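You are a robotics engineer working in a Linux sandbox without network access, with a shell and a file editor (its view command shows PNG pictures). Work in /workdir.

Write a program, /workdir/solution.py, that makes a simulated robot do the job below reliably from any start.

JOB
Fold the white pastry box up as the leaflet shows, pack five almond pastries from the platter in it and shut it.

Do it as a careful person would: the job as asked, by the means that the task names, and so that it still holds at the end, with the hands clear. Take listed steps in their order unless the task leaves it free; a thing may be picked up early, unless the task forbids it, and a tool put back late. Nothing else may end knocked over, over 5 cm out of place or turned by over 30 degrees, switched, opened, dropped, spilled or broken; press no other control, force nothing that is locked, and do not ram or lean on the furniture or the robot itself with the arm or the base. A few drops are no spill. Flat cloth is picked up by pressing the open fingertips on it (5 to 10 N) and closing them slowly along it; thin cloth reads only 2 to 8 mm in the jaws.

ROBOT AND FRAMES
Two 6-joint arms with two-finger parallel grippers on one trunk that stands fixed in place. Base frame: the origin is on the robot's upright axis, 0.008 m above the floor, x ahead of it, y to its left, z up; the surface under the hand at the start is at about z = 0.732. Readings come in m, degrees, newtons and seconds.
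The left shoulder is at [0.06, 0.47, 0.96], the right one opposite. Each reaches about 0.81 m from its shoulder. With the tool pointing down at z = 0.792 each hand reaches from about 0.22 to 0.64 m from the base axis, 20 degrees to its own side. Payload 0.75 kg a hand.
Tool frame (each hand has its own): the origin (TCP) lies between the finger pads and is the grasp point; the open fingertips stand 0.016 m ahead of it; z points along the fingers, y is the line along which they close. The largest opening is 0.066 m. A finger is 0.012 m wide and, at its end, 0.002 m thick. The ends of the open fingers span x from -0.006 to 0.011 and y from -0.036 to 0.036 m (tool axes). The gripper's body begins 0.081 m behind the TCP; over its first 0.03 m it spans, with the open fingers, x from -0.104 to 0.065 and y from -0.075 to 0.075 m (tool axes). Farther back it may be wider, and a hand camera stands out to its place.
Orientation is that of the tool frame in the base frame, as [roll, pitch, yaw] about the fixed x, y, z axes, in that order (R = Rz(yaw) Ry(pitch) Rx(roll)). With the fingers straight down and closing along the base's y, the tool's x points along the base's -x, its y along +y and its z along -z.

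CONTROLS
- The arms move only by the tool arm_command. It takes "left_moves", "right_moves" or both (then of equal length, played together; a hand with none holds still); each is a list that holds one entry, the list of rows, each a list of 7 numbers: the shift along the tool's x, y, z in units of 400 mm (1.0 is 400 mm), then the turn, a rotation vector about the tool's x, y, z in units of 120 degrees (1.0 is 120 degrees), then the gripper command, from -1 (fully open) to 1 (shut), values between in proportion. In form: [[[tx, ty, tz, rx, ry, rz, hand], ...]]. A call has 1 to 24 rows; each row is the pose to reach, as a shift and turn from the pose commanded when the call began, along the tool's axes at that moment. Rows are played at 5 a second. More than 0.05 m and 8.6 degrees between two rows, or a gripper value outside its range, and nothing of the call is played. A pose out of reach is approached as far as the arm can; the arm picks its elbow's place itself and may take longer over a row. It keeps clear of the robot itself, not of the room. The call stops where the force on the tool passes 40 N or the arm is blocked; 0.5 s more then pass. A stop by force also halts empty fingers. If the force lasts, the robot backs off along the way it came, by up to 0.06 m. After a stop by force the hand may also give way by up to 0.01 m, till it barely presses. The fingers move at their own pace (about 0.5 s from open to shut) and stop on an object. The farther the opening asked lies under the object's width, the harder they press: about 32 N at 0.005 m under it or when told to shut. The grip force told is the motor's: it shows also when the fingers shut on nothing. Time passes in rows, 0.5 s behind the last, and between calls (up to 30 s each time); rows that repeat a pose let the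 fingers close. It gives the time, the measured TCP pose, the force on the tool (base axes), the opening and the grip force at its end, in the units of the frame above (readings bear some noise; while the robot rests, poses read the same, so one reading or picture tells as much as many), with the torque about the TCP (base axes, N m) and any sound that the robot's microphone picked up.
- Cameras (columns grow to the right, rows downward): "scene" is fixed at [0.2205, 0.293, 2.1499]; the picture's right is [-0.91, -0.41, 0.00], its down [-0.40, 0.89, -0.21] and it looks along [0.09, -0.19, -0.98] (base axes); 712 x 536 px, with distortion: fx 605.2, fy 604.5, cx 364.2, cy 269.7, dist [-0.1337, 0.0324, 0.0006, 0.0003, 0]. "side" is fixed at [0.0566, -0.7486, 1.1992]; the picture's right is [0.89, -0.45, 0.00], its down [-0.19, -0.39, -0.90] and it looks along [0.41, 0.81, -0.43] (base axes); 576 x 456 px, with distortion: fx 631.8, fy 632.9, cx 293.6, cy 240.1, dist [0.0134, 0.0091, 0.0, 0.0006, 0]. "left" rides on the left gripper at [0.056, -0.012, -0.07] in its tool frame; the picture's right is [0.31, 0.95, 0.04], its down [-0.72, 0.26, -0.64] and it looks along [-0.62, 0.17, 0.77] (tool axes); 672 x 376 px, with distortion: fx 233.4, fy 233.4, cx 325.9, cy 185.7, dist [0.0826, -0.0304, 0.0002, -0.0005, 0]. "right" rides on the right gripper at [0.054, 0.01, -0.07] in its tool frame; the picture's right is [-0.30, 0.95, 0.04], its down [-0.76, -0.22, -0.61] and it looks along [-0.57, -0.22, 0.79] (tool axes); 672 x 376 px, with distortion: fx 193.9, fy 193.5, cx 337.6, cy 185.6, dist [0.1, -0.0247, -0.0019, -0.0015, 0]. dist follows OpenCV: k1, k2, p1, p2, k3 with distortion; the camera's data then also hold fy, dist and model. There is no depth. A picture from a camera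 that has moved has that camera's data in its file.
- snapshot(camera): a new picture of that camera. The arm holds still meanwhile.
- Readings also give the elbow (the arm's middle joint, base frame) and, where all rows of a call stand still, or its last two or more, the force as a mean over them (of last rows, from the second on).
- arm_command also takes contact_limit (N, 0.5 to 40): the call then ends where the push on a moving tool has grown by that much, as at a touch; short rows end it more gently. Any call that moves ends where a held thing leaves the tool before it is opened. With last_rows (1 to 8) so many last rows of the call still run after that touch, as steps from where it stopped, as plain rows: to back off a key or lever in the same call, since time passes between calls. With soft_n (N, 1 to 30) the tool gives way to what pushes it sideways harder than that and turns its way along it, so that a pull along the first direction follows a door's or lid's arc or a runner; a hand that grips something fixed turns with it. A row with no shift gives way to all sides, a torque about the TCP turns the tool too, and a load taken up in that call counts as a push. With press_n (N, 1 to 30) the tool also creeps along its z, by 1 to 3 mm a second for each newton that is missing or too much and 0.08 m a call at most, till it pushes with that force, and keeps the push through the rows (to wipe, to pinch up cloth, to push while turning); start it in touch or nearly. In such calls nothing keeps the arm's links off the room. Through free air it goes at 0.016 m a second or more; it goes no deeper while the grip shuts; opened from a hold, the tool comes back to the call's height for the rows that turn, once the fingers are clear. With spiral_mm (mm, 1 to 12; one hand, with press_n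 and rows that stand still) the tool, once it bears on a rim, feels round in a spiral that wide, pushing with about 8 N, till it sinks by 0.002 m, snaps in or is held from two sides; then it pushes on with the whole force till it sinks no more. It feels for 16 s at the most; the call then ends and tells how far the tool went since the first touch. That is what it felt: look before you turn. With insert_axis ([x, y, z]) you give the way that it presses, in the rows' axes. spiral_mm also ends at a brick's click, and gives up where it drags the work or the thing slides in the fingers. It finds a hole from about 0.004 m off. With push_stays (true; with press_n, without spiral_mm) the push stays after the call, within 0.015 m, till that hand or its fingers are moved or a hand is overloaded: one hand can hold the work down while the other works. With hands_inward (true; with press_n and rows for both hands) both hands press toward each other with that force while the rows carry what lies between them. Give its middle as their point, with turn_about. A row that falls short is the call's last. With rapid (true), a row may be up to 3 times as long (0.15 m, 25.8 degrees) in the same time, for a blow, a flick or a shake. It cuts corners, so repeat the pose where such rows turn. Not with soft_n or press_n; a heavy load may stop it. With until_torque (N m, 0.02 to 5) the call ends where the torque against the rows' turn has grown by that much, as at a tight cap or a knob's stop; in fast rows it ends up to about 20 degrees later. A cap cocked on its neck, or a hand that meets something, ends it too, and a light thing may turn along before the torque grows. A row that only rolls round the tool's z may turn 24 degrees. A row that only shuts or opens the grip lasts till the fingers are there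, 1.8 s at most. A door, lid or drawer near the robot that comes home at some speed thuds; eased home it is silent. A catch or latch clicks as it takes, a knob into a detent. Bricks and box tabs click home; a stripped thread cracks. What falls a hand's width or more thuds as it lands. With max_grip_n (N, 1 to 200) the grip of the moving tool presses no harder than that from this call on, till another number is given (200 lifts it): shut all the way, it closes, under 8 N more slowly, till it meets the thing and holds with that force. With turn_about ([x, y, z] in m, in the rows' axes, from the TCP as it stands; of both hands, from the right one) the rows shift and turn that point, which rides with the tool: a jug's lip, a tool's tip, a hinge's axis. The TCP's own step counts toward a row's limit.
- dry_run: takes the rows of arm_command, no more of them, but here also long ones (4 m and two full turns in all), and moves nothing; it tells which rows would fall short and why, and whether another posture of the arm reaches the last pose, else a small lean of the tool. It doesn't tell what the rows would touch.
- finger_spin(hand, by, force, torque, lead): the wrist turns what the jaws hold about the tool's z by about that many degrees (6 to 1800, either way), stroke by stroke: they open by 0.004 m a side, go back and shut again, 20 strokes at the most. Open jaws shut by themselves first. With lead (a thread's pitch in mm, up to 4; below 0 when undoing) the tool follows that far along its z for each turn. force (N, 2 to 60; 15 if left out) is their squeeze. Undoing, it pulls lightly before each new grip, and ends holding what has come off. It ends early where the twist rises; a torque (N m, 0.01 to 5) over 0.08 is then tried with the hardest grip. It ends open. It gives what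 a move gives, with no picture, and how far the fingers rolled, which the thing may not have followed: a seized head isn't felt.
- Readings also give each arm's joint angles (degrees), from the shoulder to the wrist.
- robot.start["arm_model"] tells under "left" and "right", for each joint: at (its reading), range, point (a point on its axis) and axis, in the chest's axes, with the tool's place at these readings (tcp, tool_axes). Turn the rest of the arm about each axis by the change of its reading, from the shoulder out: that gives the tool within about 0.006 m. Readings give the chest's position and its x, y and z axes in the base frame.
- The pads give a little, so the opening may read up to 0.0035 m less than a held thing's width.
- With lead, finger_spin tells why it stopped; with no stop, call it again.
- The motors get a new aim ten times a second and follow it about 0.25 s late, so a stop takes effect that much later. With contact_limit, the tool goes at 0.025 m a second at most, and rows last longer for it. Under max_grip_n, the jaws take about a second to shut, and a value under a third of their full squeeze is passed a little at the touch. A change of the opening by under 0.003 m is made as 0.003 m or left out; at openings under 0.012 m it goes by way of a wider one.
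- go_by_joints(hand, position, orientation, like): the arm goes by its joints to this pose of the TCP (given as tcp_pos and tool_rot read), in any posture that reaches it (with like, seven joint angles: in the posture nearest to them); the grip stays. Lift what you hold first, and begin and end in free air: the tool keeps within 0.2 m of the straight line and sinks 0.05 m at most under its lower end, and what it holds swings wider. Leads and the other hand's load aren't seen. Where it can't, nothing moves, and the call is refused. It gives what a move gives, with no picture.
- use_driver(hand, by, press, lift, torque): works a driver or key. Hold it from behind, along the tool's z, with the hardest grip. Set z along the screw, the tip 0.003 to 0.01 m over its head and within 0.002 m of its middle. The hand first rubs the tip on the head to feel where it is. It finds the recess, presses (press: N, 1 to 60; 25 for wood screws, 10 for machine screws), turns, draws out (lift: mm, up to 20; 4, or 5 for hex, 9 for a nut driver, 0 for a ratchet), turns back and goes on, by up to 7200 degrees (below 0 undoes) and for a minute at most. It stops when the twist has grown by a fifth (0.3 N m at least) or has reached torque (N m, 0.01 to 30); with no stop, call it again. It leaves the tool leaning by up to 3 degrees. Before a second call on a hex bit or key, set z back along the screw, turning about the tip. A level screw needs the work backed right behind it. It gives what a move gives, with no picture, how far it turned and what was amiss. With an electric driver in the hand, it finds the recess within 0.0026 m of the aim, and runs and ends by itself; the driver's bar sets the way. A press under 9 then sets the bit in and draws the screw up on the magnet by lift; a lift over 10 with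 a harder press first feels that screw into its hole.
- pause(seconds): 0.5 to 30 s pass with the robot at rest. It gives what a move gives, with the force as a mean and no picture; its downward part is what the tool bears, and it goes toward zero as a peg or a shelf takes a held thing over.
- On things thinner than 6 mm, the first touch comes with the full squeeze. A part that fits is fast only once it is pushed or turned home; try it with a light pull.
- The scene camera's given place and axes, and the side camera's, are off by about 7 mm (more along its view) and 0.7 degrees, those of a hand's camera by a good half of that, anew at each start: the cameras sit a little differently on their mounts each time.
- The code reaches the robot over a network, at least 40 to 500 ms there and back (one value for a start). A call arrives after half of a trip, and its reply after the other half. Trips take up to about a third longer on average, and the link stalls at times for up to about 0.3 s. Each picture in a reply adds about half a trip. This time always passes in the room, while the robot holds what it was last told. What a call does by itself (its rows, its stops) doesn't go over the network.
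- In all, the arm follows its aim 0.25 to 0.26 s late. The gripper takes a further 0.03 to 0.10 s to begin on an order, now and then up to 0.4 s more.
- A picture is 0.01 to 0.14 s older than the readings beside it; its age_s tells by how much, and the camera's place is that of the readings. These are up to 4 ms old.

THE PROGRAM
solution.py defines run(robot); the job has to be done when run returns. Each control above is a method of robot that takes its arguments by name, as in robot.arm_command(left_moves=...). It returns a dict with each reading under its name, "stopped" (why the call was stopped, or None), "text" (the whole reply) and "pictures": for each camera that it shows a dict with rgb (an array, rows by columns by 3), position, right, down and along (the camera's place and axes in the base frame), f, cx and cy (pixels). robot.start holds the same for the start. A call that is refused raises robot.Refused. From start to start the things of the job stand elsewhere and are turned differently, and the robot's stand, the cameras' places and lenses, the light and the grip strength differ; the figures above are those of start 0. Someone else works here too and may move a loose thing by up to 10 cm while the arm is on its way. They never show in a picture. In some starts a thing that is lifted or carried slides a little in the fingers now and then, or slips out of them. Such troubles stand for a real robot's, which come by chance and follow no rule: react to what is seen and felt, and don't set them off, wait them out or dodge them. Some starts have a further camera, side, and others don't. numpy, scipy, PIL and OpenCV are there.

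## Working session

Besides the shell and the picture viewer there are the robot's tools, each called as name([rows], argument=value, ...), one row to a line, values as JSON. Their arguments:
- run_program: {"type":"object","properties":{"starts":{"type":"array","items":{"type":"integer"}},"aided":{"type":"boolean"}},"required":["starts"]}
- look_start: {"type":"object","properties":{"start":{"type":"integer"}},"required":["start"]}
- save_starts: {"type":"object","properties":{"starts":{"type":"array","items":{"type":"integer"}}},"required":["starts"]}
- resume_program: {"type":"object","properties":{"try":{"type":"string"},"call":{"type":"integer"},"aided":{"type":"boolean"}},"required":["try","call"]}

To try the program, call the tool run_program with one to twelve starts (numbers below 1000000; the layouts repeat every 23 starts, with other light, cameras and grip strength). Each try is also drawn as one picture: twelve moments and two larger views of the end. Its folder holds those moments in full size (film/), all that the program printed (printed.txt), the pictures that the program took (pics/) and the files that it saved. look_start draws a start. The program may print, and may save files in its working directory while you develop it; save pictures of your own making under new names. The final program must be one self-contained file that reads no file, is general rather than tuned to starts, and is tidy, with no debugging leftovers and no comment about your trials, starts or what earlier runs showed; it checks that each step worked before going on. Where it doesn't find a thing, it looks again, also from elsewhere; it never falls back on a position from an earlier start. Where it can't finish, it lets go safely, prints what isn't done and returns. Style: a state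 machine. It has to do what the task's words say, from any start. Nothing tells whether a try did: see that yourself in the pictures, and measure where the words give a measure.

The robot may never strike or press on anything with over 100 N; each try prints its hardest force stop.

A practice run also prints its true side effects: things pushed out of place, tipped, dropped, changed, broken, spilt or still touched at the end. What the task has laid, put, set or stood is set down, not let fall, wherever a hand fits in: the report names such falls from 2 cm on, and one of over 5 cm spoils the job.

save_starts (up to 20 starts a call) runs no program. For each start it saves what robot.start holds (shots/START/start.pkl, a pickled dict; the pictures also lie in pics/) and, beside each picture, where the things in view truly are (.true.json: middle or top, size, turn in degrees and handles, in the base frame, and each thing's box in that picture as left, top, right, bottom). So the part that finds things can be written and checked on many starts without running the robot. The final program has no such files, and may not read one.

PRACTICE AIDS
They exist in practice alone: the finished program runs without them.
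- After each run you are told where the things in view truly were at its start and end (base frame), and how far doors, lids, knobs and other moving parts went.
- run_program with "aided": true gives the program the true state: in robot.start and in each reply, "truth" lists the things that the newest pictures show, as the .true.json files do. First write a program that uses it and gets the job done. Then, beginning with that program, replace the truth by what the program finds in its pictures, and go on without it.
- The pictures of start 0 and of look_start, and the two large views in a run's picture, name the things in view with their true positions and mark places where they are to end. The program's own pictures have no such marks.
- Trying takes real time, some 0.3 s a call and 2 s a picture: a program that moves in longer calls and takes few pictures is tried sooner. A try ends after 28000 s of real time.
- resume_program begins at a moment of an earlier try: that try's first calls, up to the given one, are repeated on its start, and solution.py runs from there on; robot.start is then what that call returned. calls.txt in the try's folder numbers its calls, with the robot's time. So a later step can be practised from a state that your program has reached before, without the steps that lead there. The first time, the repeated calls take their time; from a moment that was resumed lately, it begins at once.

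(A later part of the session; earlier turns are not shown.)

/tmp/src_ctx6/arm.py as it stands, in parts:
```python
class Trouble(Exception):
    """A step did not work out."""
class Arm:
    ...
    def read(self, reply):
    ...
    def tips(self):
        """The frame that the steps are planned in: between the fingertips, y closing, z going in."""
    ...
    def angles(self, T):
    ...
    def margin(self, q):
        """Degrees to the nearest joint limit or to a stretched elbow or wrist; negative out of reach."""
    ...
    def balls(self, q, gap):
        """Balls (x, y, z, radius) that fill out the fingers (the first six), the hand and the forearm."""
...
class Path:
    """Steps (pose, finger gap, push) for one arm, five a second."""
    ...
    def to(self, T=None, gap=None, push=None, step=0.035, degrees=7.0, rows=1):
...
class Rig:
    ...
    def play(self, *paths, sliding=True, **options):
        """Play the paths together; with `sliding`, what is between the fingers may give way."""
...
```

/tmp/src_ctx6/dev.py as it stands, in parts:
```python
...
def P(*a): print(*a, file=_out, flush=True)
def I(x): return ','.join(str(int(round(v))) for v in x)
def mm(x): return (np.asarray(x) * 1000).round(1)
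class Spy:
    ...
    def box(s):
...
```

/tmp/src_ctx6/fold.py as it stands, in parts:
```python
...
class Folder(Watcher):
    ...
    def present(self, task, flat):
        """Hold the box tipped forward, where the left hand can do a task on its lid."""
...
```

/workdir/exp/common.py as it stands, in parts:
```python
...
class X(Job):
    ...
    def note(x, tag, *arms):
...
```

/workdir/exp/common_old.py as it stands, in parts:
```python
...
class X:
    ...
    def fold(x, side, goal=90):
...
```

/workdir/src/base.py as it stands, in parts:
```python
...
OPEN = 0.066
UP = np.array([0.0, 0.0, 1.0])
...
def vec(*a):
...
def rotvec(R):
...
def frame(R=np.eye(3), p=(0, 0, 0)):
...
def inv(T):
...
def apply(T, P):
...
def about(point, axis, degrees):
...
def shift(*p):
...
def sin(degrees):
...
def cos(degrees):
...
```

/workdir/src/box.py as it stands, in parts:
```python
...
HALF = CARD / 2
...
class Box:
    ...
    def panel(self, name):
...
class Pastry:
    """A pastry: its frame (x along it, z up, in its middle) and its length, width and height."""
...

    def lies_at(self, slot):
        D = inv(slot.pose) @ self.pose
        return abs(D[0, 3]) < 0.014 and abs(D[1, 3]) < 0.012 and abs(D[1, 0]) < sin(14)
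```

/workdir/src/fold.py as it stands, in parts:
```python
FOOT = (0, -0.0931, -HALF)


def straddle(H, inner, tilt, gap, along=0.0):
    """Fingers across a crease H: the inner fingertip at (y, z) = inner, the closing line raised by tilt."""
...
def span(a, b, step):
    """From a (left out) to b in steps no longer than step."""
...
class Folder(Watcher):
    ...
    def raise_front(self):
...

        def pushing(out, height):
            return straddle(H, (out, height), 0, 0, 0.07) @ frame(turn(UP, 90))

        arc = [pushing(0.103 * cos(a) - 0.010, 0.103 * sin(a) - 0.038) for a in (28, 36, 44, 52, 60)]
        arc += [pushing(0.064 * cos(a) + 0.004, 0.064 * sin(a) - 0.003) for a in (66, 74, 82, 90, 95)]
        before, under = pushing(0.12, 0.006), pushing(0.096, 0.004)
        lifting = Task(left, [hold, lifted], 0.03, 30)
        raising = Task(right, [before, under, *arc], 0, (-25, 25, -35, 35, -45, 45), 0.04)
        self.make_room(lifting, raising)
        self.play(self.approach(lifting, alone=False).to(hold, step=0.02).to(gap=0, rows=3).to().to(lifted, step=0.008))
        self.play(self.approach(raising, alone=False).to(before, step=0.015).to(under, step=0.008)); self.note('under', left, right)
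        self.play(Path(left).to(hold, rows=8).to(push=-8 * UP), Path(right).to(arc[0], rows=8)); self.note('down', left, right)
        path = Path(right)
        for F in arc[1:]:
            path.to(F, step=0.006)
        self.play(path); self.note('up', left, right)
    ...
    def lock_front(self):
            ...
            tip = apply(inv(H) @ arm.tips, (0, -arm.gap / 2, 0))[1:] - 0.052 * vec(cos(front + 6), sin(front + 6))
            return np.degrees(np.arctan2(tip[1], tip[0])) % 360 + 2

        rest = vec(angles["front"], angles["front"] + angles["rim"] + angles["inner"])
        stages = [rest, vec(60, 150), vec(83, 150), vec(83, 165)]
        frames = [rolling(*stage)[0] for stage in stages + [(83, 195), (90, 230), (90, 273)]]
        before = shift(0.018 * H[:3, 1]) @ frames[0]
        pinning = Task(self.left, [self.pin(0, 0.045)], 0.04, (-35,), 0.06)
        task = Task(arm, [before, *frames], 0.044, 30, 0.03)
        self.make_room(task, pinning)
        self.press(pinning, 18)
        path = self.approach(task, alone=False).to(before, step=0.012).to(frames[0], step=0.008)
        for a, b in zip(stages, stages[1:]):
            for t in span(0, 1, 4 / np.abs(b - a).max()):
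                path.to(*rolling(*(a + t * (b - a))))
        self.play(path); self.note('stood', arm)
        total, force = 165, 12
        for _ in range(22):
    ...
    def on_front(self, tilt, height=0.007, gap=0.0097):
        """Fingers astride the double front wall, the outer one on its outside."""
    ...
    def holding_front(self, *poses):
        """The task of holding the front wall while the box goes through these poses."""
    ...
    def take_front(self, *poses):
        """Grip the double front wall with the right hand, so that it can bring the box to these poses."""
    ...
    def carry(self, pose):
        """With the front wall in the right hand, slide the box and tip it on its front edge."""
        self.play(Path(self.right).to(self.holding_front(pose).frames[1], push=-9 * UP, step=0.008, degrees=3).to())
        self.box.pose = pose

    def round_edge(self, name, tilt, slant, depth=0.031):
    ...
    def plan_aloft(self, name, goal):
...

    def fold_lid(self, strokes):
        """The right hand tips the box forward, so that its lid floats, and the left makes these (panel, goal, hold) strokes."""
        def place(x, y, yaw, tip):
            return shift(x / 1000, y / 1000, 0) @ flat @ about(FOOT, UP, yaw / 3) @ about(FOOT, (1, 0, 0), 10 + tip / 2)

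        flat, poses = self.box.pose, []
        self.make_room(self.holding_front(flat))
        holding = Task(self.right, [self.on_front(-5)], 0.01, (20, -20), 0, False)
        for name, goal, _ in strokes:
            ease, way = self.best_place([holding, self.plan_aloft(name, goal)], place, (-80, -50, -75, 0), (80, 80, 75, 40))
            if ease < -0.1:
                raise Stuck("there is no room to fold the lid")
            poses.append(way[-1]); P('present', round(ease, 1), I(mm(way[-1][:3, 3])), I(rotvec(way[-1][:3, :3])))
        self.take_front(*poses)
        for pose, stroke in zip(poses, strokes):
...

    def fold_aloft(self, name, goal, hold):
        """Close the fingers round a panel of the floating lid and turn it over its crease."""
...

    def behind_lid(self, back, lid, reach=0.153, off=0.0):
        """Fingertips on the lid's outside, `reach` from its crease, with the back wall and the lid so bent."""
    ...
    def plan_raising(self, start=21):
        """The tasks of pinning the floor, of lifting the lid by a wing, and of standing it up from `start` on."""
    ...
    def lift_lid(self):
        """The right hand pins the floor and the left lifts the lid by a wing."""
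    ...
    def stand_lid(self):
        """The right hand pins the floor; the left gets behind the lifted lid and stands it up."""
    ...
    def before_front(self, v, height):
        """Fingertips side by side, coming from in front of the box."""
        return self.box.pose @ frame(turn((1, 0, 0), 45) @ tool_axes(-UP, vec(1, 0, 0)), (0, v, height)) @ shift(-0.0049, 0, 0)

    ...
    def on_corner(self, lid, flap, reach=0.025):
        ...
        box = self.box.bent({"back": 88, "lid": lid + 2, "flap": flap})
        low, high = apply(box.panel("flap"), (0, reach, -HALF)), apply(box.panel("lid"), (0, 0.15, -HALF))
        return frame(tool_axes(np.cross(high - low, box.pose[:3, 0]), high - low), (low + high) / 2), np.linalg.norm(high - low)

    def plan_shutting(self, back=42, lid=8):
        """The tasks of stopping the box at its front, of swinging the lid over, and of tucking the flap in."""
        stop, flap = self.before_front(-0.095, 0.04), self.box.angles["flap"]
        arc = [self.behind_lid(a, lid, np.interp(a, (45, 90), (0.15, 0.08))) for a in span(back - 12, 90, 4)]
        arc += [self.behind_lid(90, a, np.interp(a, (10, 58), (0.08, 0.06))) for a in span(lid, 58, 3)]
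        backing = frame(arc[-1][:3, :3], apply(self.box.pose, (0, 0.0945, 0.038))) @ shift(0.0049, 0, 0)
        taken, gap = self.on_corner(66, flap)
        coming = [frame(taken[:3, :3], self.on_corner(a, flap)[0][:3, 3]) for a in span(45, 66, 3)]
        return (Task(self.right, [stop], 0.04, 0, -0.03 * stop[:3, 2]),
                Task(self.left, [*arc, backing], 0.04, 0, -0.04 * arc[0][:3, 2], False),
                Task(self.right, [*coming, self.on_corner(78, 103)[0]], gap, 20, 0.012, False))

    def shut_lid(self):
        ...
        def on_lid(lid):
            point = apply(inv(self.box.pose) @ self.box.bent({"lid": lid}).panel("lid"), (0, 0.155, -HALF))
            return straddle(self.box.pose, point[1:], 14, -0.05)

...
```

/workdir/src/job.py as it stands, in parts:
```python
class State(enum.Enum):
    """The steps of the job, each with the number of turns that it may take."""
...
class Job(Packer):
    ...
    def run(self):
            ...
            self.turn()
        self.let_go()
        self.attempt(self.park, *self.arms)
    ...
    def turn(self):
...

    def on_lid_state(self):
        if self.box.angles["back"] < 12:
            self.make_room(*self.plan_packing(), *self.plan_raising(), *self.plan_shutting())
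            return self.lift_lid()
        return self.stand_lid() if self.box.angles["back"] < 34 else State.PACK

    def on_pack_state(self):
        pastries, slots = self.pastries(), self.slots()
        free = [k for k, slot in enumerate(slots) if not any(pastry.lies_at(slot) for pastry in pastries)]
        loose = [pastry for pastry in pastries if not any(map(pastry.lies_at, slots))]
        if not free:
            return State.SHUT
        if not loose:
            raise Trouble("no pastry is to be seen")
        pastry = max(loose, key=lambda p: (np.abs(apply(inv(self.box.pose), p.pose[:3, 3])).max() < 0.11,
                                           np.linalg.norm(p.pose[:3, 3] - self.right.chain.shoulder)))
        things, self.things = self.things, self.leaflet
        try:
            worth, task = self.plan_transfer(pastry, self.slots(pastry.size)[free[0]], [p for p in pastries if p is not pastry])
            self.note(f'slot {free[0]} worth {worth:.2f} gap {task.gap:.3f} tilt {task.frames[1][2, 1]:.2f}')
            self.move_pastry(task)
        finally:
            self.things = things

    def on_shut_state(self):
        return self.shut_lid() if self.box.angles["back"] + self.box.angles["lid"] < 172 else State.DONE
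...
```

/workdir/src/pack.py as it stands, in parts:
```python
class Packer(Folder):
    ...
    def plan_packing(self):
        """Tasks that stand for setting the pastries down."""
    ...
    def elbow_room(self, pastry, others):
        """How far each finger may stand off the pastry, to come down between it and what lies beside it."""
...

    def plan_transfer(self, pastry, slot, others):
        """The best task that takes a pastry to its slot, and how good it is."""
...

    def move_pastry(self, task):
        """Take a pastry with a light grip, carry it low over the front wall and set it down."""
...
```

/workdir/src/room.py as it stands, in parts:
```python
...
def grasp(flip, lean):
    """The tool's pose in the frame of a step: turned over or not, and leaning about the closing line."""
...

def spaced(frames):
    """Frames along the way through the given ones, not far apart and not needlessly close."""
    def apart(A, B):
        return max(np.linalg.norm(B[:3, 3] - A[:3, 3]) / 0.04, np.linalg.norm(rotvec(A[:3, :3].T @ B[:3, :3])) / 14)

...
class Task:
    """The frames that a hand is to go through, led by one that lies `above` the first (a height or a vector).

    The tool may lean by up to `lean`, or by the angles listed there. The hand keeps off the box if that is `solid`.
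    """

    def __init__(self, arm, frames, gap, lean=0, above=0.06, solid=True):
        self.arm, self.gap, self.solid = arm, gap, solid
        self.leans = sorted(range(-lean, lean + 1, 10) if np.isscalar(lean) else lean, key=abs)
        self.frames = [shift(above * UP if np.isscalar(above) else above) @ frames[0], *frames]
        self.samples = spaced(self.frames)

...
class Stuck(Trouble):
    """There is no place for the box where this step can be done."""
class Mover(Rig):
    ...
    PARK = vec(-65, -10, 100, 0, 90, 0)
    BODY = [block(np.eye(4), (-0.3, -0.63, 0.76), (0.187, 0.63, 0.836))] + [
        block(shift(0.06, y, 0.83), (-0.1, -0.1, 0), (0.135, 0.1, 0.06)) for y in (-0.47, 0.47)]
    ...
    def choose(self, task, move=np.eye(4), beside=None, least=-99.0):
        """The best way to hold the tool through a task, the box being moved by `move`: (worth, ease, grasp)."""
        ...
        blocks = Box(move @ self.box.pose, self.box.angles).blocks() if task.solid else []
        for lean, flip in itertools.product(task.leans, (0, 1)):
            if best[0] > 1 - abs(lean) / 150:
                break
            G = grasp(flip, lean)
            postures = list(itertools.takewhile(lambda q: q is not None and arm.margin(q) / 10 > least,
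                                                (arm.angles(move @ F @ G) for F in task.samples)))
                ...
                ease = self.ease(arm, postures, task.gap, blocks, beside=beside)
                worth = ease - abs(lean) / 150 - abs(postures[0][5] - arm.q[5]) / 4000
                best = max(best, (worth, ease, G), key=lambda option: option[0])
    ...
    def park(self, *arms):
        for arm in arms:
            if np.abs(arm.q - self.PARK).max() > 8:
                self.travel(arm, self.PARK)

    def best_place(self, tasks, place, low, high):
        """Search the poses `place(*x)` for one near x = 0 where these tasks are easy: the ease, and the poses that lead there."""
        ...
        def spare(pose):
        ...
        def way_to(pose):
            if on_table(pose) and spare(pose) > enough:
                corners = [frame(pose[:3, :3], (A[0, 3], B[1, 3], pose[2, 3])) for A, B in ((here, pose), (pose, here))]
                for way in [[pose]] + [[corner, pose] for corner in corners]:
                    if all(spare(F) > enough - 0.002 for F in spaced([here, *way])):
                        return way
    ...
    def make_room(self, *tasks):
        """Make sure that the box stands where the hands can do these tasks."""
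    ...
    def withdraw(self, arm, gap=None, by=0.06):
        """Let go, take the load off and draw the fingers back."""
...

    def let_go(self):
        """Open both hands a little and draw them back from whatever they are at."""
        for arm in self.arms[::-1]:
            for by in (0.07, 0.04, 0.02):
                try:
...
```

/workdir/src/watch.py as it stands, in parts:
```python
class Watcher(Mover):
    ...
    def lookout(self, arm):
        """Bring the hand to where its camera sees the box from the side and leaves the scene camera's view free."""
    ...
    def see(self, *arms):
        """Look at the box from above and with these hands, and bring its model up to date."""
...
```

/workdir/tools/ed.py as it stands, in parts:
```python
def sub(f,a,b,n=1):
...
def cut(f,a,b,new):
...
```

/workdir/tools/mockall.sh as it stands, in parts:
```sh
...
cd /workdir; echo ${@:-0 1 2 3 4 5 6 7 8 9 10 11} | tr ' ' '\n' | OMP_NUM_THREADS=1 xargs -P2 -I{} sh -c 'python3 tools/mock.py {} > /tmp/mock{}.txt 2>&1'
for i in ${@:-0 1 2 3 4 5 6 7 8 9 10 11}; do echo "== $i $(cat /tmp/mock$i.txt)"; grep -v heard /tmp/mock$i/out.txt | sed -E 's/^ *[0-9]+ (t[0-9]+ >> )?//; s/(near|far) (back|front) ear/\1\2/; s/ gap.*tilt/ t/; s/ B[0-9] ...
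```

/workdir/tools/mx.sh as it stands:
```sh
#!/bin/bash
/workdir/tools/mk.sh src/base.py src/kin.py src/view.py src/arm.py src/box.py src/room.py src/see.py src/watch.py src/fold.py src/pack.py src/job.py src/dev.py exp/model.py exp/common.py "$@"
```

View /tmp/a.png

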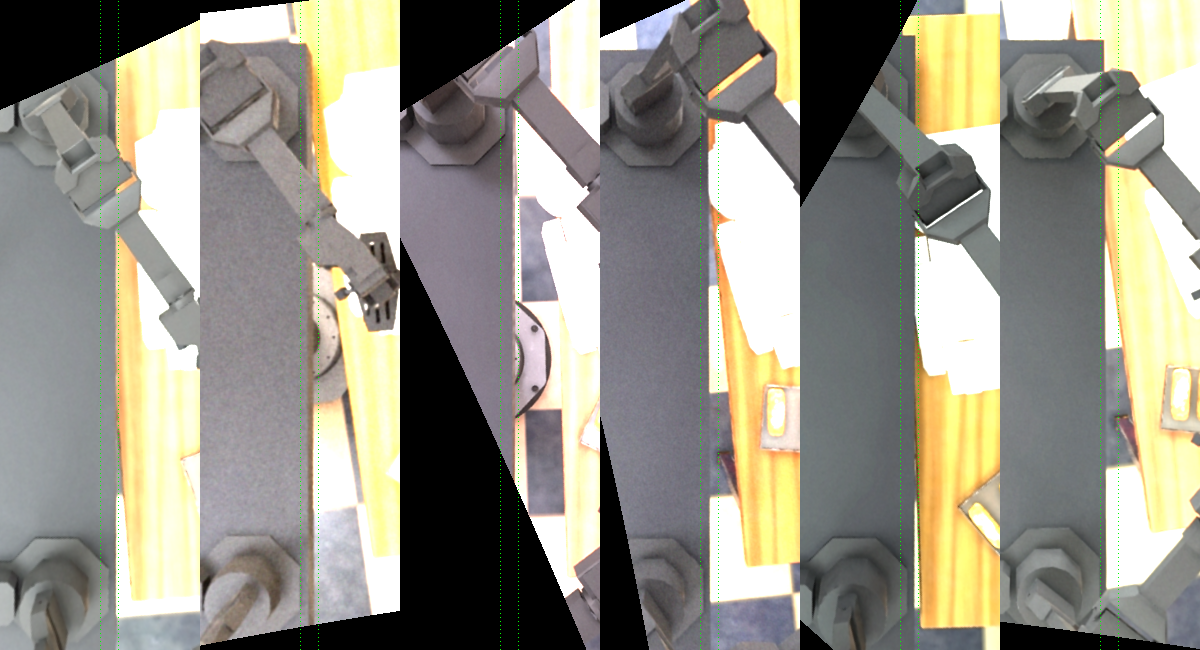

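```bash
cd /workdir && python3 - <<'E'
exec(open('/workdir/tools/ed.py').read())
R='src/room.py'; F='src/fold.py'; J='src/job.py'; K='src/pack.py'
sub(R,'(-0.3, -0.63, 0.76)','(-0.3, -0.63, 0.775)')
sub(R,'''        self.leans = sorted(range(-lean, lean + 1, 10) if np.isscalar(lean) else lean, key=abs)
''','''        leans = sorted(range(-lean, lean + 1, 10) if np.isscalar(lean) else lean, key=abs)
        self.grasps = [(abs(lean) / 150, grasp(flip, lean)) for lean in leans for flip in (0, 1)]
''')
sub(R,'''        for lean, flip in itertools.product(task.leans, (0, 1)):
            if best[0] > 1 - abs(lean) / 150:
                break
            G = grasp(flip, lean)
''','''        for cost, G in task.grasps:
            if best[0] > 1 - cost:
                break
''')
sub(R,'worth = ease - abs(lean) / 150 -','worth = ease - cost -')
sub(R,'''                corners = [frame(pose[:3, :3], (A[0, 3], B[1, 3], pose[2, 3])) for A, B in ((here, pose), (pose, here))]
''','''                corners = [frame(A[:3, :3], (B[0, 3], C[1, 3], A[2, 3])) for A, B, C in itertools.product((here, pose), repeat=3)][1:-1]
''')
sub(R,'in spaced([here, *way])):','in spaced([here, *way], 3)):')
sub(R,'def spaced(frames):','def spaced(frames, density=1):')
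sub(R,'        return max(np.linalg.norm(B[:3, 3] - A[:3, 3]) / 0.04,','        return density * max(np.linalg.norm(B[:3, 3] - A[:3, 3]) / 0.04,')
# partner: the other hand's task that stands meanwhile
sub(R,'above=0.06, solid=True):\n        self.arm, self.gap, self.solid = arm, gap, solid','above=0.06, solid=True, partner=None):\n        self.arm, self.gap, self.solid, self.partner = arm, gap, solid, partner')
sub(R,'if that is `solid`.\n','if that is `solid`.\n    Meanwhile the other hand stands at the end of the task `partner`.\n')
sub(R,'''        for cost, G in task.grasps:
''','''        if task.partner and beside is None:
            other, G = task.partner.arm, self.choose(task.partner, move)[2]
            if G is None:
                return best
            beside = other.balls(other.angles(move @ task.partner.frames[-1] @ G), task.partner.gap)
        for cost, G in task.grasps:
''')
sub(F,'(-25, 25, -35, 35, -45, 45), 0.04)','(-25, 25, -35, 35, -45, 45), 0.04, partner=lifting)')
sub(F,'task = Task(arm, [before, *frames], 0.044, 30, 0.03)\n        self.make_room(task, pinning)','task = Task(arm, [before, *frames], 0.044, 30, 0.03, partner=pinning)\n        self.make_room(pinning, task)')
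cut(F,'    def fold_lid(','    def fold_aloft','''    def present(self, flat, tips, *tasks):
        """Carry the box near the pose `flat`, tipped by an angle within `tips`, to where these tasks are easy."""
        def place(x, y, yaw, tip):
            return shift(x / 1000, y / 1000, 0) @ flat @ about(FOOT, UP, yaw / 3) @ about(FOOT, (1, 0, 0), tip / 2)

        holding = Task(self.right, [self.on_front(-5 if tips[0] else 6)], 0.01, 0, 0, False)
        holding.grasps = [(0, self.right.grasp)]
        ease, way = self.best_place([holding, *tasks], place, (-80, -120, -90, 2 * tips[0]), (80, 80, 90, 2 * tips[1]))
        if ease < -0.1:
            raise Stuck("there is no room to fold the lid")
        for pose in way:
            self.carry(pose)
        P('present', round(ease, 1), len(way), I(mm(way[-1][:3, 3])), I(rotvec(way[-1][:3, :3])))

    def fold_lid(self, strokes):
        """The right hand tips the box forward, so that its lid floats, and the left makes these (panel, goal, hold) strokes."""
        flat = self.box.pose
        self.make_room(self.holding_front(flat))
        self.take_front()
        try:
            for name, goal, hold in strokes:
                self.lookout(self.left)
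                self.present(flat, (10, 30), self.plan_aloft(name, goal))
                self.see(self.left); self.note('tipped', self.right)
                self.fold_aloft(name, goal, hold)
        finally:
            self.let_go(self.left)
            self.lookout(self.left)
            self.present(flat, (0, 0))
        self.withdraw(self.right, 0.03)

''')
sub(R,'def let_go(self):\n        """Open both hands','def let_go(self, *arms):\n        """Open the hands')
sub(R,'for arm in self.arms[::-1]:\n            for by','for arm in arms:\n            for by')
sub(J,'self.let_go()','self.let_go(self.right, self.left)',2)
# shutting, off the middle
sub(F,'''        stop, flap = self.before_front(-0.095, 0.04), self.box.angles["flap"]
        arc = [self.behind_lid(a, lid, np.interp(a, (45, 90), (0.15, 0.08))) for a in span(back - 12, 90, 4)]
        arc += [self.behind_lid(90, a, np.interp(a, (10, 58), (0.08, 0.06))) for a in span(lid, 58, 3)]
        backing = frame(arc[-1][:3, :3], apply(self.box.pose, (0, 0.0945, 0.038))) @ shift(0.0049, 0, 0)
''','''        stop, flap = self.before_front(-0.095, 0.04), self.box.angles["flap"]
        arc = [self.behind_lid(a, lid, np.interp(a, (45, 90), (0.15, 0.08))) for a in span(back - 12, 90, 4)]
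        arc += [self.behind_lid(90, a, np.interp(a, (10, 58), (0.08, 0.06))) for a in span(lid, 58, 3)]
        arc = [shift(SHUTTING_LINE * self.box.pose[:3, 0]) @ F for F in arc]
        backing = frame(arc[-1][:3, :3], apply(self.box.pose, (SHUTTING_LINE, 0.0945, 0.038))) @ shift(0.0049, 0, 0)
''')
sub(F,'vec(1, 0, 0)), (0, v, height))','vec(1, 0, 0)), (SHUTTING_LINE, v, height))')
sub(F,'(0, reach, -HALF)), apply(box.panel("lid"), (0, 0.15, -HALF))','(SHUTTING_LINE, reach, -HALF)), apply(box.panel("lid"), (SHUTTING_LINE, 0.15, -HALF))')
sub(F,'(0, 0.155, -HALF))\n            return straddle(self.box.pose, point[1:], 14, -0.05)','(0, 0.155, -HALF))\n            return straddle(self.box.pose, point[1:], 14, -0.05, SHUTTING_LINE)')
sub(F,'gap, 20, 0.012, False)','gap, 40, 0.012, False)')
sub(F,'for a in span(45, 66, 3)]','for a in span(48, 66, 3)]')
sub(F,'FOOT = (0, -0.0931, -HALF)\n','FOOT = (0, -0.0931, -HALF)\nSHUTTING_LINE = -0.045\n')
cut(J,'    def on_lid_state','    def on_shut_state','''    def on_lid_state(self):
        if self.box.angles["back"] > 34:
            return State.PACK
        if self.box.angles["back"] > 12:
            return self.stand_lid()
        raising, shutting = self.plan_raising(), self.plan_shutting()
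        for tasks in ([*self.plan_packing(), *raising, *shutting], [*raising, *shutting], raising):
            try:
                self.make_room(*tasks)
            except Stuck:
                continue
            return self.lift_lid()
        raise Stuck("there is no room for the hands")

    def on_pack_state(self):
        pastries = self.pastries()
        if all(any(pastry.lies_at(slot) for pastry in pastries) for slot in self.slots()):
            return State.SHUT
        things, self.things = self.things, self.leaflet
        try:
            self.move_pastry(self.next_transfer(pastries))
        finally:
            self.things = things

''')
cut(K,'    def plan_transfer','    def move_pastry','''    def plan_transfer(self, arm, pastry, slot, steepest, others):
        """The best task that takes a pastry to a slot, where the tool may tilt by `steepest`, and how easy it is."""
        room, level, best = self.elbow_room(pastry, others), self.box.pose[2, 3] + 0.068, (-99.0, -99.0, None)
        tilts = itertools.product((0, 10, -10, 18, -18, 26, -26, 33, -33, 40, -40), (0, 10, -10, 18, -18, 26, -26))
        for cost, first, last in sorted((abs(a) / 60 + abs(a - b) / 90, a, b) for a, b in tilts if abs(b) <= steepest and abs(a - b) < 27):
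            for half_turn in (0, 180) * (best[0] < 0.9 - cost):
                pick = pastry.hold(first)
                place = Pastry(slot.pose @ frame(turn(UP, half_turn)), slot.size).rolled(last - first).hold(first)
                over = [shift((level - F[2, 3]) * UP) @ F for F in (pick, place)]
                beside = shift((room[1] - room[0]) / 2 * pastry.pose[:3, 1]) @ pick
                task = Task(arm, [beside, pick, *over, place], min(OPEN, (pastry.size[1] + sum(room)) / cos(first)), 40, 0.05)
                worth, ease, _ = self.choose(task, least=0)
                best = max(best, (worth - cost, ease, task), key=lambda option: option[0])
        return best[1:]

    def next_transfer(self, pastries):
        """The task that fills the first slot that can be filled.

        A slot beyond the right hand's reach is filled by the left, with a pastry that was laid in a later slot.
        """
        slots = self.slots()
        places = [next((k for k, slot in enumerate(slots) if pastry.lies_at(slot)), len(slots)) for pastry in pastries]

        def urgency(n):
            middle = pastries[n].pose[:3, 3]
            return np.abs(apply(inv(self.box.pose), middle)).max() < 0.11, np.linalg.norm(middle - self.right.chain.shoulder)

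        for n in sorted(range(len(pastries)), key=urgency, reverse=True):
            pastry, others = pastries[n], pastries[:n] + pastries[n + 1:]
            for k, arm in itertools.product(sorted(set(range(places[n])) - set(places)), self.arms[::-1]):
                ease, task = self.plan_transfer(arm, pastry, self.slots(pastry.size)[k], 26 if k < 3 else 10, others)
                if ease > 0.15:
                    self.note(f'slot {k} {arm.name} {ease:.1f} gap {task.gap:.3f} tilt {np.degrees(np.arcsin([task.frames[2][2, 1], task.frames[-1][2, 1]])).round()}')
                    return task
        raise Trouble("no further pastry is in sight and in reach")

''')
sub('src/box.py','    def lies_at(','''    def rolled(self, angle):
        """The pastry rolled about its length and raised so that it rests on its edge."""
        rise = (self.size[1] * abs(sin(angle)) - self.size[2] * (1 - cos(angle))) / 2
        return Pastry(self.pose @ frame(turn((1, 0, 0), angle), (0, 0, rise)), self.size)

    def lies_at(''')
sub(K,'(0, 180) * (best[0] < 0.9 - cost)','(0, 180) if best[0] < 0.9 - cost else ()')
E
sed -i "s/cut -c1-760/sed -E 's\/.*farfront;\/\/; s\/press_over \/\/g' | cut -c1-700/" tools/mockall.sh; tools/mx.sh exp/all.py; time tools/mockall.sh
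```

```text
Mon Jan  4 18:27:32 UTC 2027
== 0 mock ok 353 calls 863 s
raise_front;drag 412,113/12;raise_front;crease_front;drag 381,156/5;crease_front;lock_front;drag 370,132/13;lock_front;seat_front;take_front;present 0.8 1 368,128,733 0,0,14;! a pose is out of the right arm's reach;take_front;present 0.8 1 368,126,733 0,0,15;! a pose is out of the right arm's reach;take_front;present 0.8 1 367,124,733 0,0,15;! a pose is out of the right arm's reach;take_front;present 0.8 1 370,124,733 0,0,14;! a pose is out of the right arm's reach;take_front;present 0.8 1 370,123,733 0,0,14;! a pose is out of the right arm's reach;take_front;present 0.8 1 372,123,733 0,0,14;! a pose is out of the right arm's reach;take_front;present 0.8 1 372,121,733 0,0,14;! a pose is out 

== 1 mock ok 357 calls 931 s
raise_front;crease_front;lock_front;drag 354,148/13;lock_front;seat_front;take_front;present 0.8 1 351,144,751 0,0,14;! a pose is out of the right arm's reach;take_front;present 0.8 1 351,142,751 0,0,14;! a pose is out of the right arm's reach;take_front;present 0.8 1 351,140,751 0,0,15;! a pose is out of the right arm's reach;take_front;present 0.8 1 351,139,751 0,0,15;! a pose is out of the right arm's reach;take_front;present 0.8 2 415,118,769 11,1,14;present 0.8 2 360,126,789 24,3,14;present 0.8 2 373,141,774 14,1,11;present 0.8 2 360,139,751 0,0,9;near wing;drag 383,137/4;near wing;far wing;drag 361,74/5;lift_lid;stand_lid;slot 0 right 1.0 t [-26. -26.];slot 1 right 1.0 t [-10. -18.]  ;

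== 2 mock ok 323 calls 865 s
raise_front;drag 405,227/-8;raise_front;crease_front;lock_front;drag 347,109/-18;lock_front;seat_front;take_front;present 0.6 1 374,90,771 19,1,5;present 0.8 1 366,102,768 17,-4,-27;present 0.8 1 348,108,757 10,-2,-18;present 0.8 1 347,108,741 0,0,-18;near wing;far wing;drag 368,37/-15;lift_lid;stand_lid;slot 0 right 1.0 t [10. 26.];slot 1 right 1.0 t [0. 0.]  ;slot 2 right 1.0 t [0. 0.]  ;slot 3 right 1.0 t [0. 0.]  ;slot 4 right 1.0 t [0. 0.]  ;shut_lid;

== 3 mock ok 324 calls 865 s
raise_front;drag 411,211/13;raise_front;crease_front;lock_front;drag 439,135/19;lock_front;seat_front;drag 464,71/14;take_front;present 0.8 1 448,107,755 11,2,20;present 0.8 1 487,76,766 18,1,6;present 0.8 1 470,65,753 10,1,14;present 0.8 1 464,69,737 0,0,14;near wing;far wing;drag 473,44/1;lift_lid;stand_lid;slot 0 right 0.4 t [ 0. 26.];slot 1 right 0.9 t [ 0. 26.]  ;slot 2 right 1.0 t [ 0. 10.]  ;slot 3 right 1.0 t [0. 0.]  ;slot 4 right 1.0 t [0. 0.]  ;shut_lid;

== 4 mock ok 338 calls 898 s
raise_front;drag 410,263/-5;raise_front;crease_front;lock_front;drag 417,130/-5;lock_front;seat_front;drag 418,107/15;take_front;present 0.8 1 417,120,752 12,1,14;present 0.8 1 450,123,770 23,3,13;present 0.8 1 427,113,754 13,2,15;present 0.8 1 421,100,733 0,0,19;near wing;drag 442,100/15;near wing;far wing;drag 415,112/-10;lift_lid;stand_lid;slot 1 right 0.9 t [-18. -18.];slot 0 left 1.0 t [-0.  0.]  ;slot 1 right 0.8 t [  0. -10.]  ;slot 2 right 1.0 t [0. 0.]  ;slot 3 right 0.9 t [0. 0.]  ;slot 4 right 0.9 t [0. 0.]  ;shut_lid;

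== 5 mock ok 315 calls 847 s
raise_front;crease_front;lock_front;drag 383,114/-3;lock_front;seat_front;take_front;present 0.8 1 386,94,775 15,1,10;present 0.8 1 419,102,772 13,-2,-14;present 0.8 1 384,113,767 10,0,-3;present 0.8 1 383,113,751 0,0,-3;near wing;far wing;drag 386,75/4;lift_lid;stand_lid;slot 0 right 1.0 t [  0. -26.];slot 1 right 1.0 t [ 0. 18.]  ;slot 2 right 1.0 t [0. 0.]  ;slot 3 right 1.0 t [0. 0.]  ;slot 4 right 1.0 t [0. 0.]  ;shut_lid;

== 6 mock ok 344 calls 902 s
raise_front;drag 413,210/3;raise_front;crease_front;lock_front;drag 394,123/11;lock_front;seat_front;take_front;present 0.8 2 415,90,757 12,2,15;present 0.8 1 416,109,776 24,2,9;present 0.8 1 396,123,754 10,1,11;present 0.8 1 392,119,738 0,0,13;near wing;drag 399,109/8;near wing;far wing;drag 390,69/-2;lift_lid;stand_lid;slot 0 right 0.7 t [ 0. 26.];slot 1 right 1.0 t [0. 0.]  ;slot 2 right 1.0 t [0. 0.]  ;slot 3 right 1.0 t [0. 0.]  ;slot 4 right 1.0 t [0. 0.]  ;shut_lid;

== 7 mock ok 327 calls 870 s
raise_front;drag 415,242/5;raise_front;crease_front;lock_front;drag 412,113/12;lock_front;seat_front;take_front;present 0.8 2 405,110,770 18,2,15;present 0.8 1 418,113,780 25,2,9;present 0.8 1 414,112,757 10,1,12;present 0.8 1 410,108,741 0,0,14;near wing;far wing;drag 413,75/12;lift_lid;stand_lid;slot 0 right 0.3 t [ 0. 18.];slot 1 right 0.9 t [ 0. 26.]  ;slot 2 right 1.0 t [  0. -10.]  ;slot 3 right 1.0 t [0. 0.]  ;slot 4 right 1.0 t [0. 0.]  ;shut_lid;

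== 8 mock ok 365 calls 949 s
raise_front;drag 406,206/10;raise_front;crease_front;lock_front;drag 356,144/13;lock_front;seat_front;take_front;present 0.8 1 354,140,749 0,0,14;! a pose is out of the right arm's reach;take_front;present 0.8 1 354,138,749 0,0,14;! a pose is out of the right arm's reach;take_front;present 0.8 1 354,137,749 0,0,14;! a pose is out of the right arm's reach;take_front;present 0.8 1 357,136,749 0,0,14;! a pose is out of the right arm's reach;take_front;present 0.6 2 418,96,783 21,3,14;present 0.8 1 362,129,787 24,3,13;present 0.8 1 379,139,772 14,1,11;present 0.8 1 365,133,749 0,0,11;near wing;drag 384,129/3;near wing;far wing;drag 360,78/8;lift_lid;stand_lid;slot 0 right 1.0 t [  0. -26.];slot 

== 9 mock ok 363 calls 948 s
raise_front;drag 398,175/11;raise_front;crease_front;lock_front;drag 380,134/13;lock_front;seat_front;take_front;present 0.8 1 378,129,748 0,0,14;! a pose is out of the right arm's reach;take_front;present 0.8 2 425,122,773 16,2,17;present 0.8 1 398,120,786 24,3,13;present 0.8 1 386,128,764 10,1,11;present 0.8 1 379,124,748 0,0,14;near wing;drag 397,127/7;near wing;far wing;drag 366,73/7;lift_lid;stand_lid;slot 0 right 1.0 t [ 0. 26.];slot 1 right 1.0 t [ 0. 10.]  ;slot 2 right 1.0 t [0. 0.]  ;slot 3 right 1.0 t [0. 0.]  ;slot 4 right 1.0 t [0. 0.]  ;shut_lid;

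== 10 mock ok 330 calls 884 s
raise_front;drag 401,228/-12;raise_front;crease_front;lock_front;drag 413,106/-12;lock_front;seat_front;take_front;present 0.8 1 398,94,769 16,2,13;present 0.8 1 425,101,766 14,-2,-13;present 0.8 1 414,105,759 10,-1,-12;present 0.8 1 407,98,743 0,0,-10;near wing;far wing;drag 395,40/-5;lift_lid;stand_lid;slot 0 right 1.0 t [ 0. 26.];slot 1 right 1.0 t [0. 0.]  ;slot 2 right 1.0 t [0. 0.]  ;slot 3 right 1.0 t [0. 0.]  ;slot 4 right 1.0 t [0. 0.]  ;shut_lid;

== 11 mock ok 356 calls 930 s
raise_front;drag 405,228/-8;raise_front;crease_front;lock_front;drag 377,109/-1;lock_front;seat_front;take_front;present 0.8 2 389,107,764 19,2,12;present 0.8 1 420,96,764 19,-2,-14;present 0.8 1 379,108,750 10,0,-1;present 0.8 1 380,109,734 0,0,-2;near wing;far wing;drag 352,62/1;lift_lid;stand_lid;slot 0 right 0.9 t [-40. -26.];slot 1 right 1.0 t [26. 26.]  ;slot 2 right 0.9 t [0. 0.]  ;slot 3 right 1.0 t [0. 0.]  ;slot 4 right 1.0 t [0. 0.]  ;shut_lid;

real	3m16.643s
user	6m15.728s
sys	0m0.785s
```

```bash
cd /workdir && python3 - <<'E'
exec(open('/workdir/tools/ed.py').read())
R='src/room.py'; F='src/fold.py'
sub(R,'def best_place(self, tasks, place, low, high):','def best_place(self, tasks, place, low, high, passable=lambda pose: True):')
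sub(R,'if all(spare(F) > enough','if passable(way[0]) and all(spare(F) > enough')
sub(F,'''        holding = Task(self.right, [self.on_front(-5 if tips[0] else 6)], 0.01, 0, 0, False)
        holding.grasps = [(0, self.right.grasp)]
''','''        def passable(pose):
            return arm.margin(arm.angles(self.holding_front(pose).frames[1] @ arm.grasp)) > 2

        arm = self.right
        holding = Task(arm, [self.on_front(-5 if tips[0] else 6)], 0.01, 0, 0, False)
        holding.grasps = [(0, arm.grasp)]
''')
sub(F,'(80, 80, 90, 2 * tips[1]))','(80, 80, 90, 2 * tips[1]), passable)')
E
tools/mx.sh exp/all.py; tools/mockall.sh 0 8
```

```text
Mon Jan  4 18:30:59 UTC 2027
== 0 mock ok 353 calls 867 s
raise_front;drag 412,113/12;raise_front;crease_front;drag 381,156/5;crease_front;lock_front;drag 370,132/13;lock_front;seat_front;take_front;present 0.8 1 368,128,733 0,0,14;! a pose is out of the right arm's reach;take_front;present 0.8 1 368,126,733 0,0,15;! a pose is out of the right arm's reach;take_front;present 0.8 1 367,124,733 0,0,15;! a pose is out of the right arm's reach;take_front;present 0.8 1 370,124,733 0,0,14;! a pose is out of the right arm's reach;take_front;present 0.8 1 370,123,733 0,0,14;! a pose is out of the right arm's reach;take_front;present 0.8 1 372,123,733 0,0,14;! a pose is out of the right arm's reach;take_front;present 0.8 1 372,121,733 0,0,14;! a pose is out 

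== 8 mock ok 338 calls 893 s
raise_front;drag 406,206/10;raise_front;crease_front;lock_front;drag 356,144/13;lock_front;seat_front;take_front;present 0.6 2 412,116,784 22,3,14;present 0.8 1 373,133,787 24,3,15;present 0.8 2 362,139,766 11,1,8;present 0.8 1 365,134,749 0,0,10;near wing;drag 383,137/4;near wing;far wing;drag 353,81/6;lift_lid;stand_lid;slot 0 right 1.0 t [  0. -26.];slot 1 right 1.0 t [0. 0.]  ;slot 2 right 1.0 t [0. 0.]  ;slot 3 right 1.0 t [0. 0.]  ;slot 4 right 1.0 t [0. 0.]  ;shut_lid;
```

```bash
cd /workdir && python3 - <<'E'
exec(open('/workdir/tools/ed.py').read())
R='src/room.py'; F='src/fold.py'
sub(R,'if passable(way[0]) and all(spare(F) > enough - 0.002 for','if all(spare(F) > enough - 0.002 and passable(F) for')
sub(F,'''        self.make_room(self.holding_front(flat))
        self.take_front()
''','''        tipped = [flat @ about(FOOT, UP, yaw) @ about(FOOT, (1, 0, 0), 15) for yaw in (-15, 15)]
        self.make_room(self.holding_front(flat, *tipped))
        self.take_front(*tipped)
''')
E
tools/mx.sh exp/all.py; tools/mockall.sh 0 4
```

```text
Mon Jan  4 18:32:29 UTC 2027
== 0 mock ok 418 calls 1072 s
raise_front;drag 412,113/12;raise_front;crease_front;drag 381,156/5;crease_front;lock_front;drag 370,132/13;lock_front;seat_front;take_front 394,131/-2;present 0.8 1 368,128,733 0,0,14;! a pose is out of the right arm's reach;take_front 392,127/-1;present 0.8 1 368,126,733 0,0,15;! a pose is out of the right arm's reach;take_front 392,125/-0;present 0.6 2 424,18,777 28,5,21;present 0.8 1 371,106,776 27,4,17;present 0.8 2 383,127,755 14,1,10;present 0.8 1 374,121,733 0,0,12;near wing;drag 394,116/4;near wing;far wing;drag 360,68/7;lift_lid;stand_lid;slot 0 right 1.0 t [18. 26.];slot 1 right 1.0 t [ 0. 10.]  ;slot 2 right 1.0 t [0. 0.]  ;slot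 3 right 1.0 t [0. 0.]  ;slot 4 right 1.0 t [0. 0.] 

== 4 mock ok 330 calls 880 s
raise_front;drag 410,263/-5;raise_front;crease_front;lock_front;drag 417,130/-5;lock_front;seat_front;drag 412,126/11;take_front 436,124/-4;present 0.8 1 428,125,763 19,3,18;present 0.8 1 432,136,773 25,2,9;present 0.8 1 418,120,749 10,1,11;present 0.8 1 417,103,733 0,0,17;near wing;far wing;drag 425,87/6;lift_lid;stand_lid;slot 1 right 0.9 t [-18. -26.];slot 0 left 1.0 t [-8.  0.]  ;slot 1 right 0.8 t [  0. -26.]  ;slot 2 right 1.0 t [ 0. 10.]  ;slot 3 right 1.0 t [  0. -10.]  ;slot 4 right 1.0 t [0. 0.]  ;shut_lid;
```

```bash
cd /workdir && python3 - <<'E'
exec(open('/workdir/tools/ed.py').read())
R='src/room.py'; F='src/fold.py'
sub(F,'''        self.play(Path(self.right).to(self.holding_front(pose).frames[1], push=-9 * UP, step=0.008, degrees=3).to())
        self.box.pose = pose
''','''        tilts = [-5 if T[2, 1] > 0.05 else 6 for T in (self.box.pose, pose)]
        path = Path(self.right).to(self.on_front(min(tilts)), push=-9 * UP, degrees=4)
        self.box.pose = pose
        self.play(path.to(self.on_front(min(tilts)), step=0.008, degrees=3).to(self.on_front(tilts[1]), degrees=4).to())
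''')
E
tools/mx.sh exp/all.py; tools/mockall.sh 0
```

```text
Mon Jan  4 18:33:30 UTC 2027
== 0 mock ok 392 calls 1011 s
raise_front;drag 412,113/12;raise_front;crease_front;drag 381,156/5;crease_front;lock_front;drag 370,132/13;lock_front;seat_front;take_front 394,131/-2;! a pose is out of the right arm's reach;take_front 428,5/-3;present 0.6 2 418,-8,779 30,5,20;present 0.8 1 416,-17,774 26,3,12;present 0.8 1 406,6,749 10,1,12;present 0.8 1 406,7,733 0,0,12;near wing;far wing;drag 421,4/7;lift_lid;stand_lid;slot 0 right 1.0 t [18. 18.];slot 1 right 1.0 t [ 0. 10.]  ;slot 2 right 1.0 t [0. 0.]  ;slot 3 right 1.0 t [0. 0.]  ;slot 4 right 1.0 t [0. 0.]  ;shut_lid;
```

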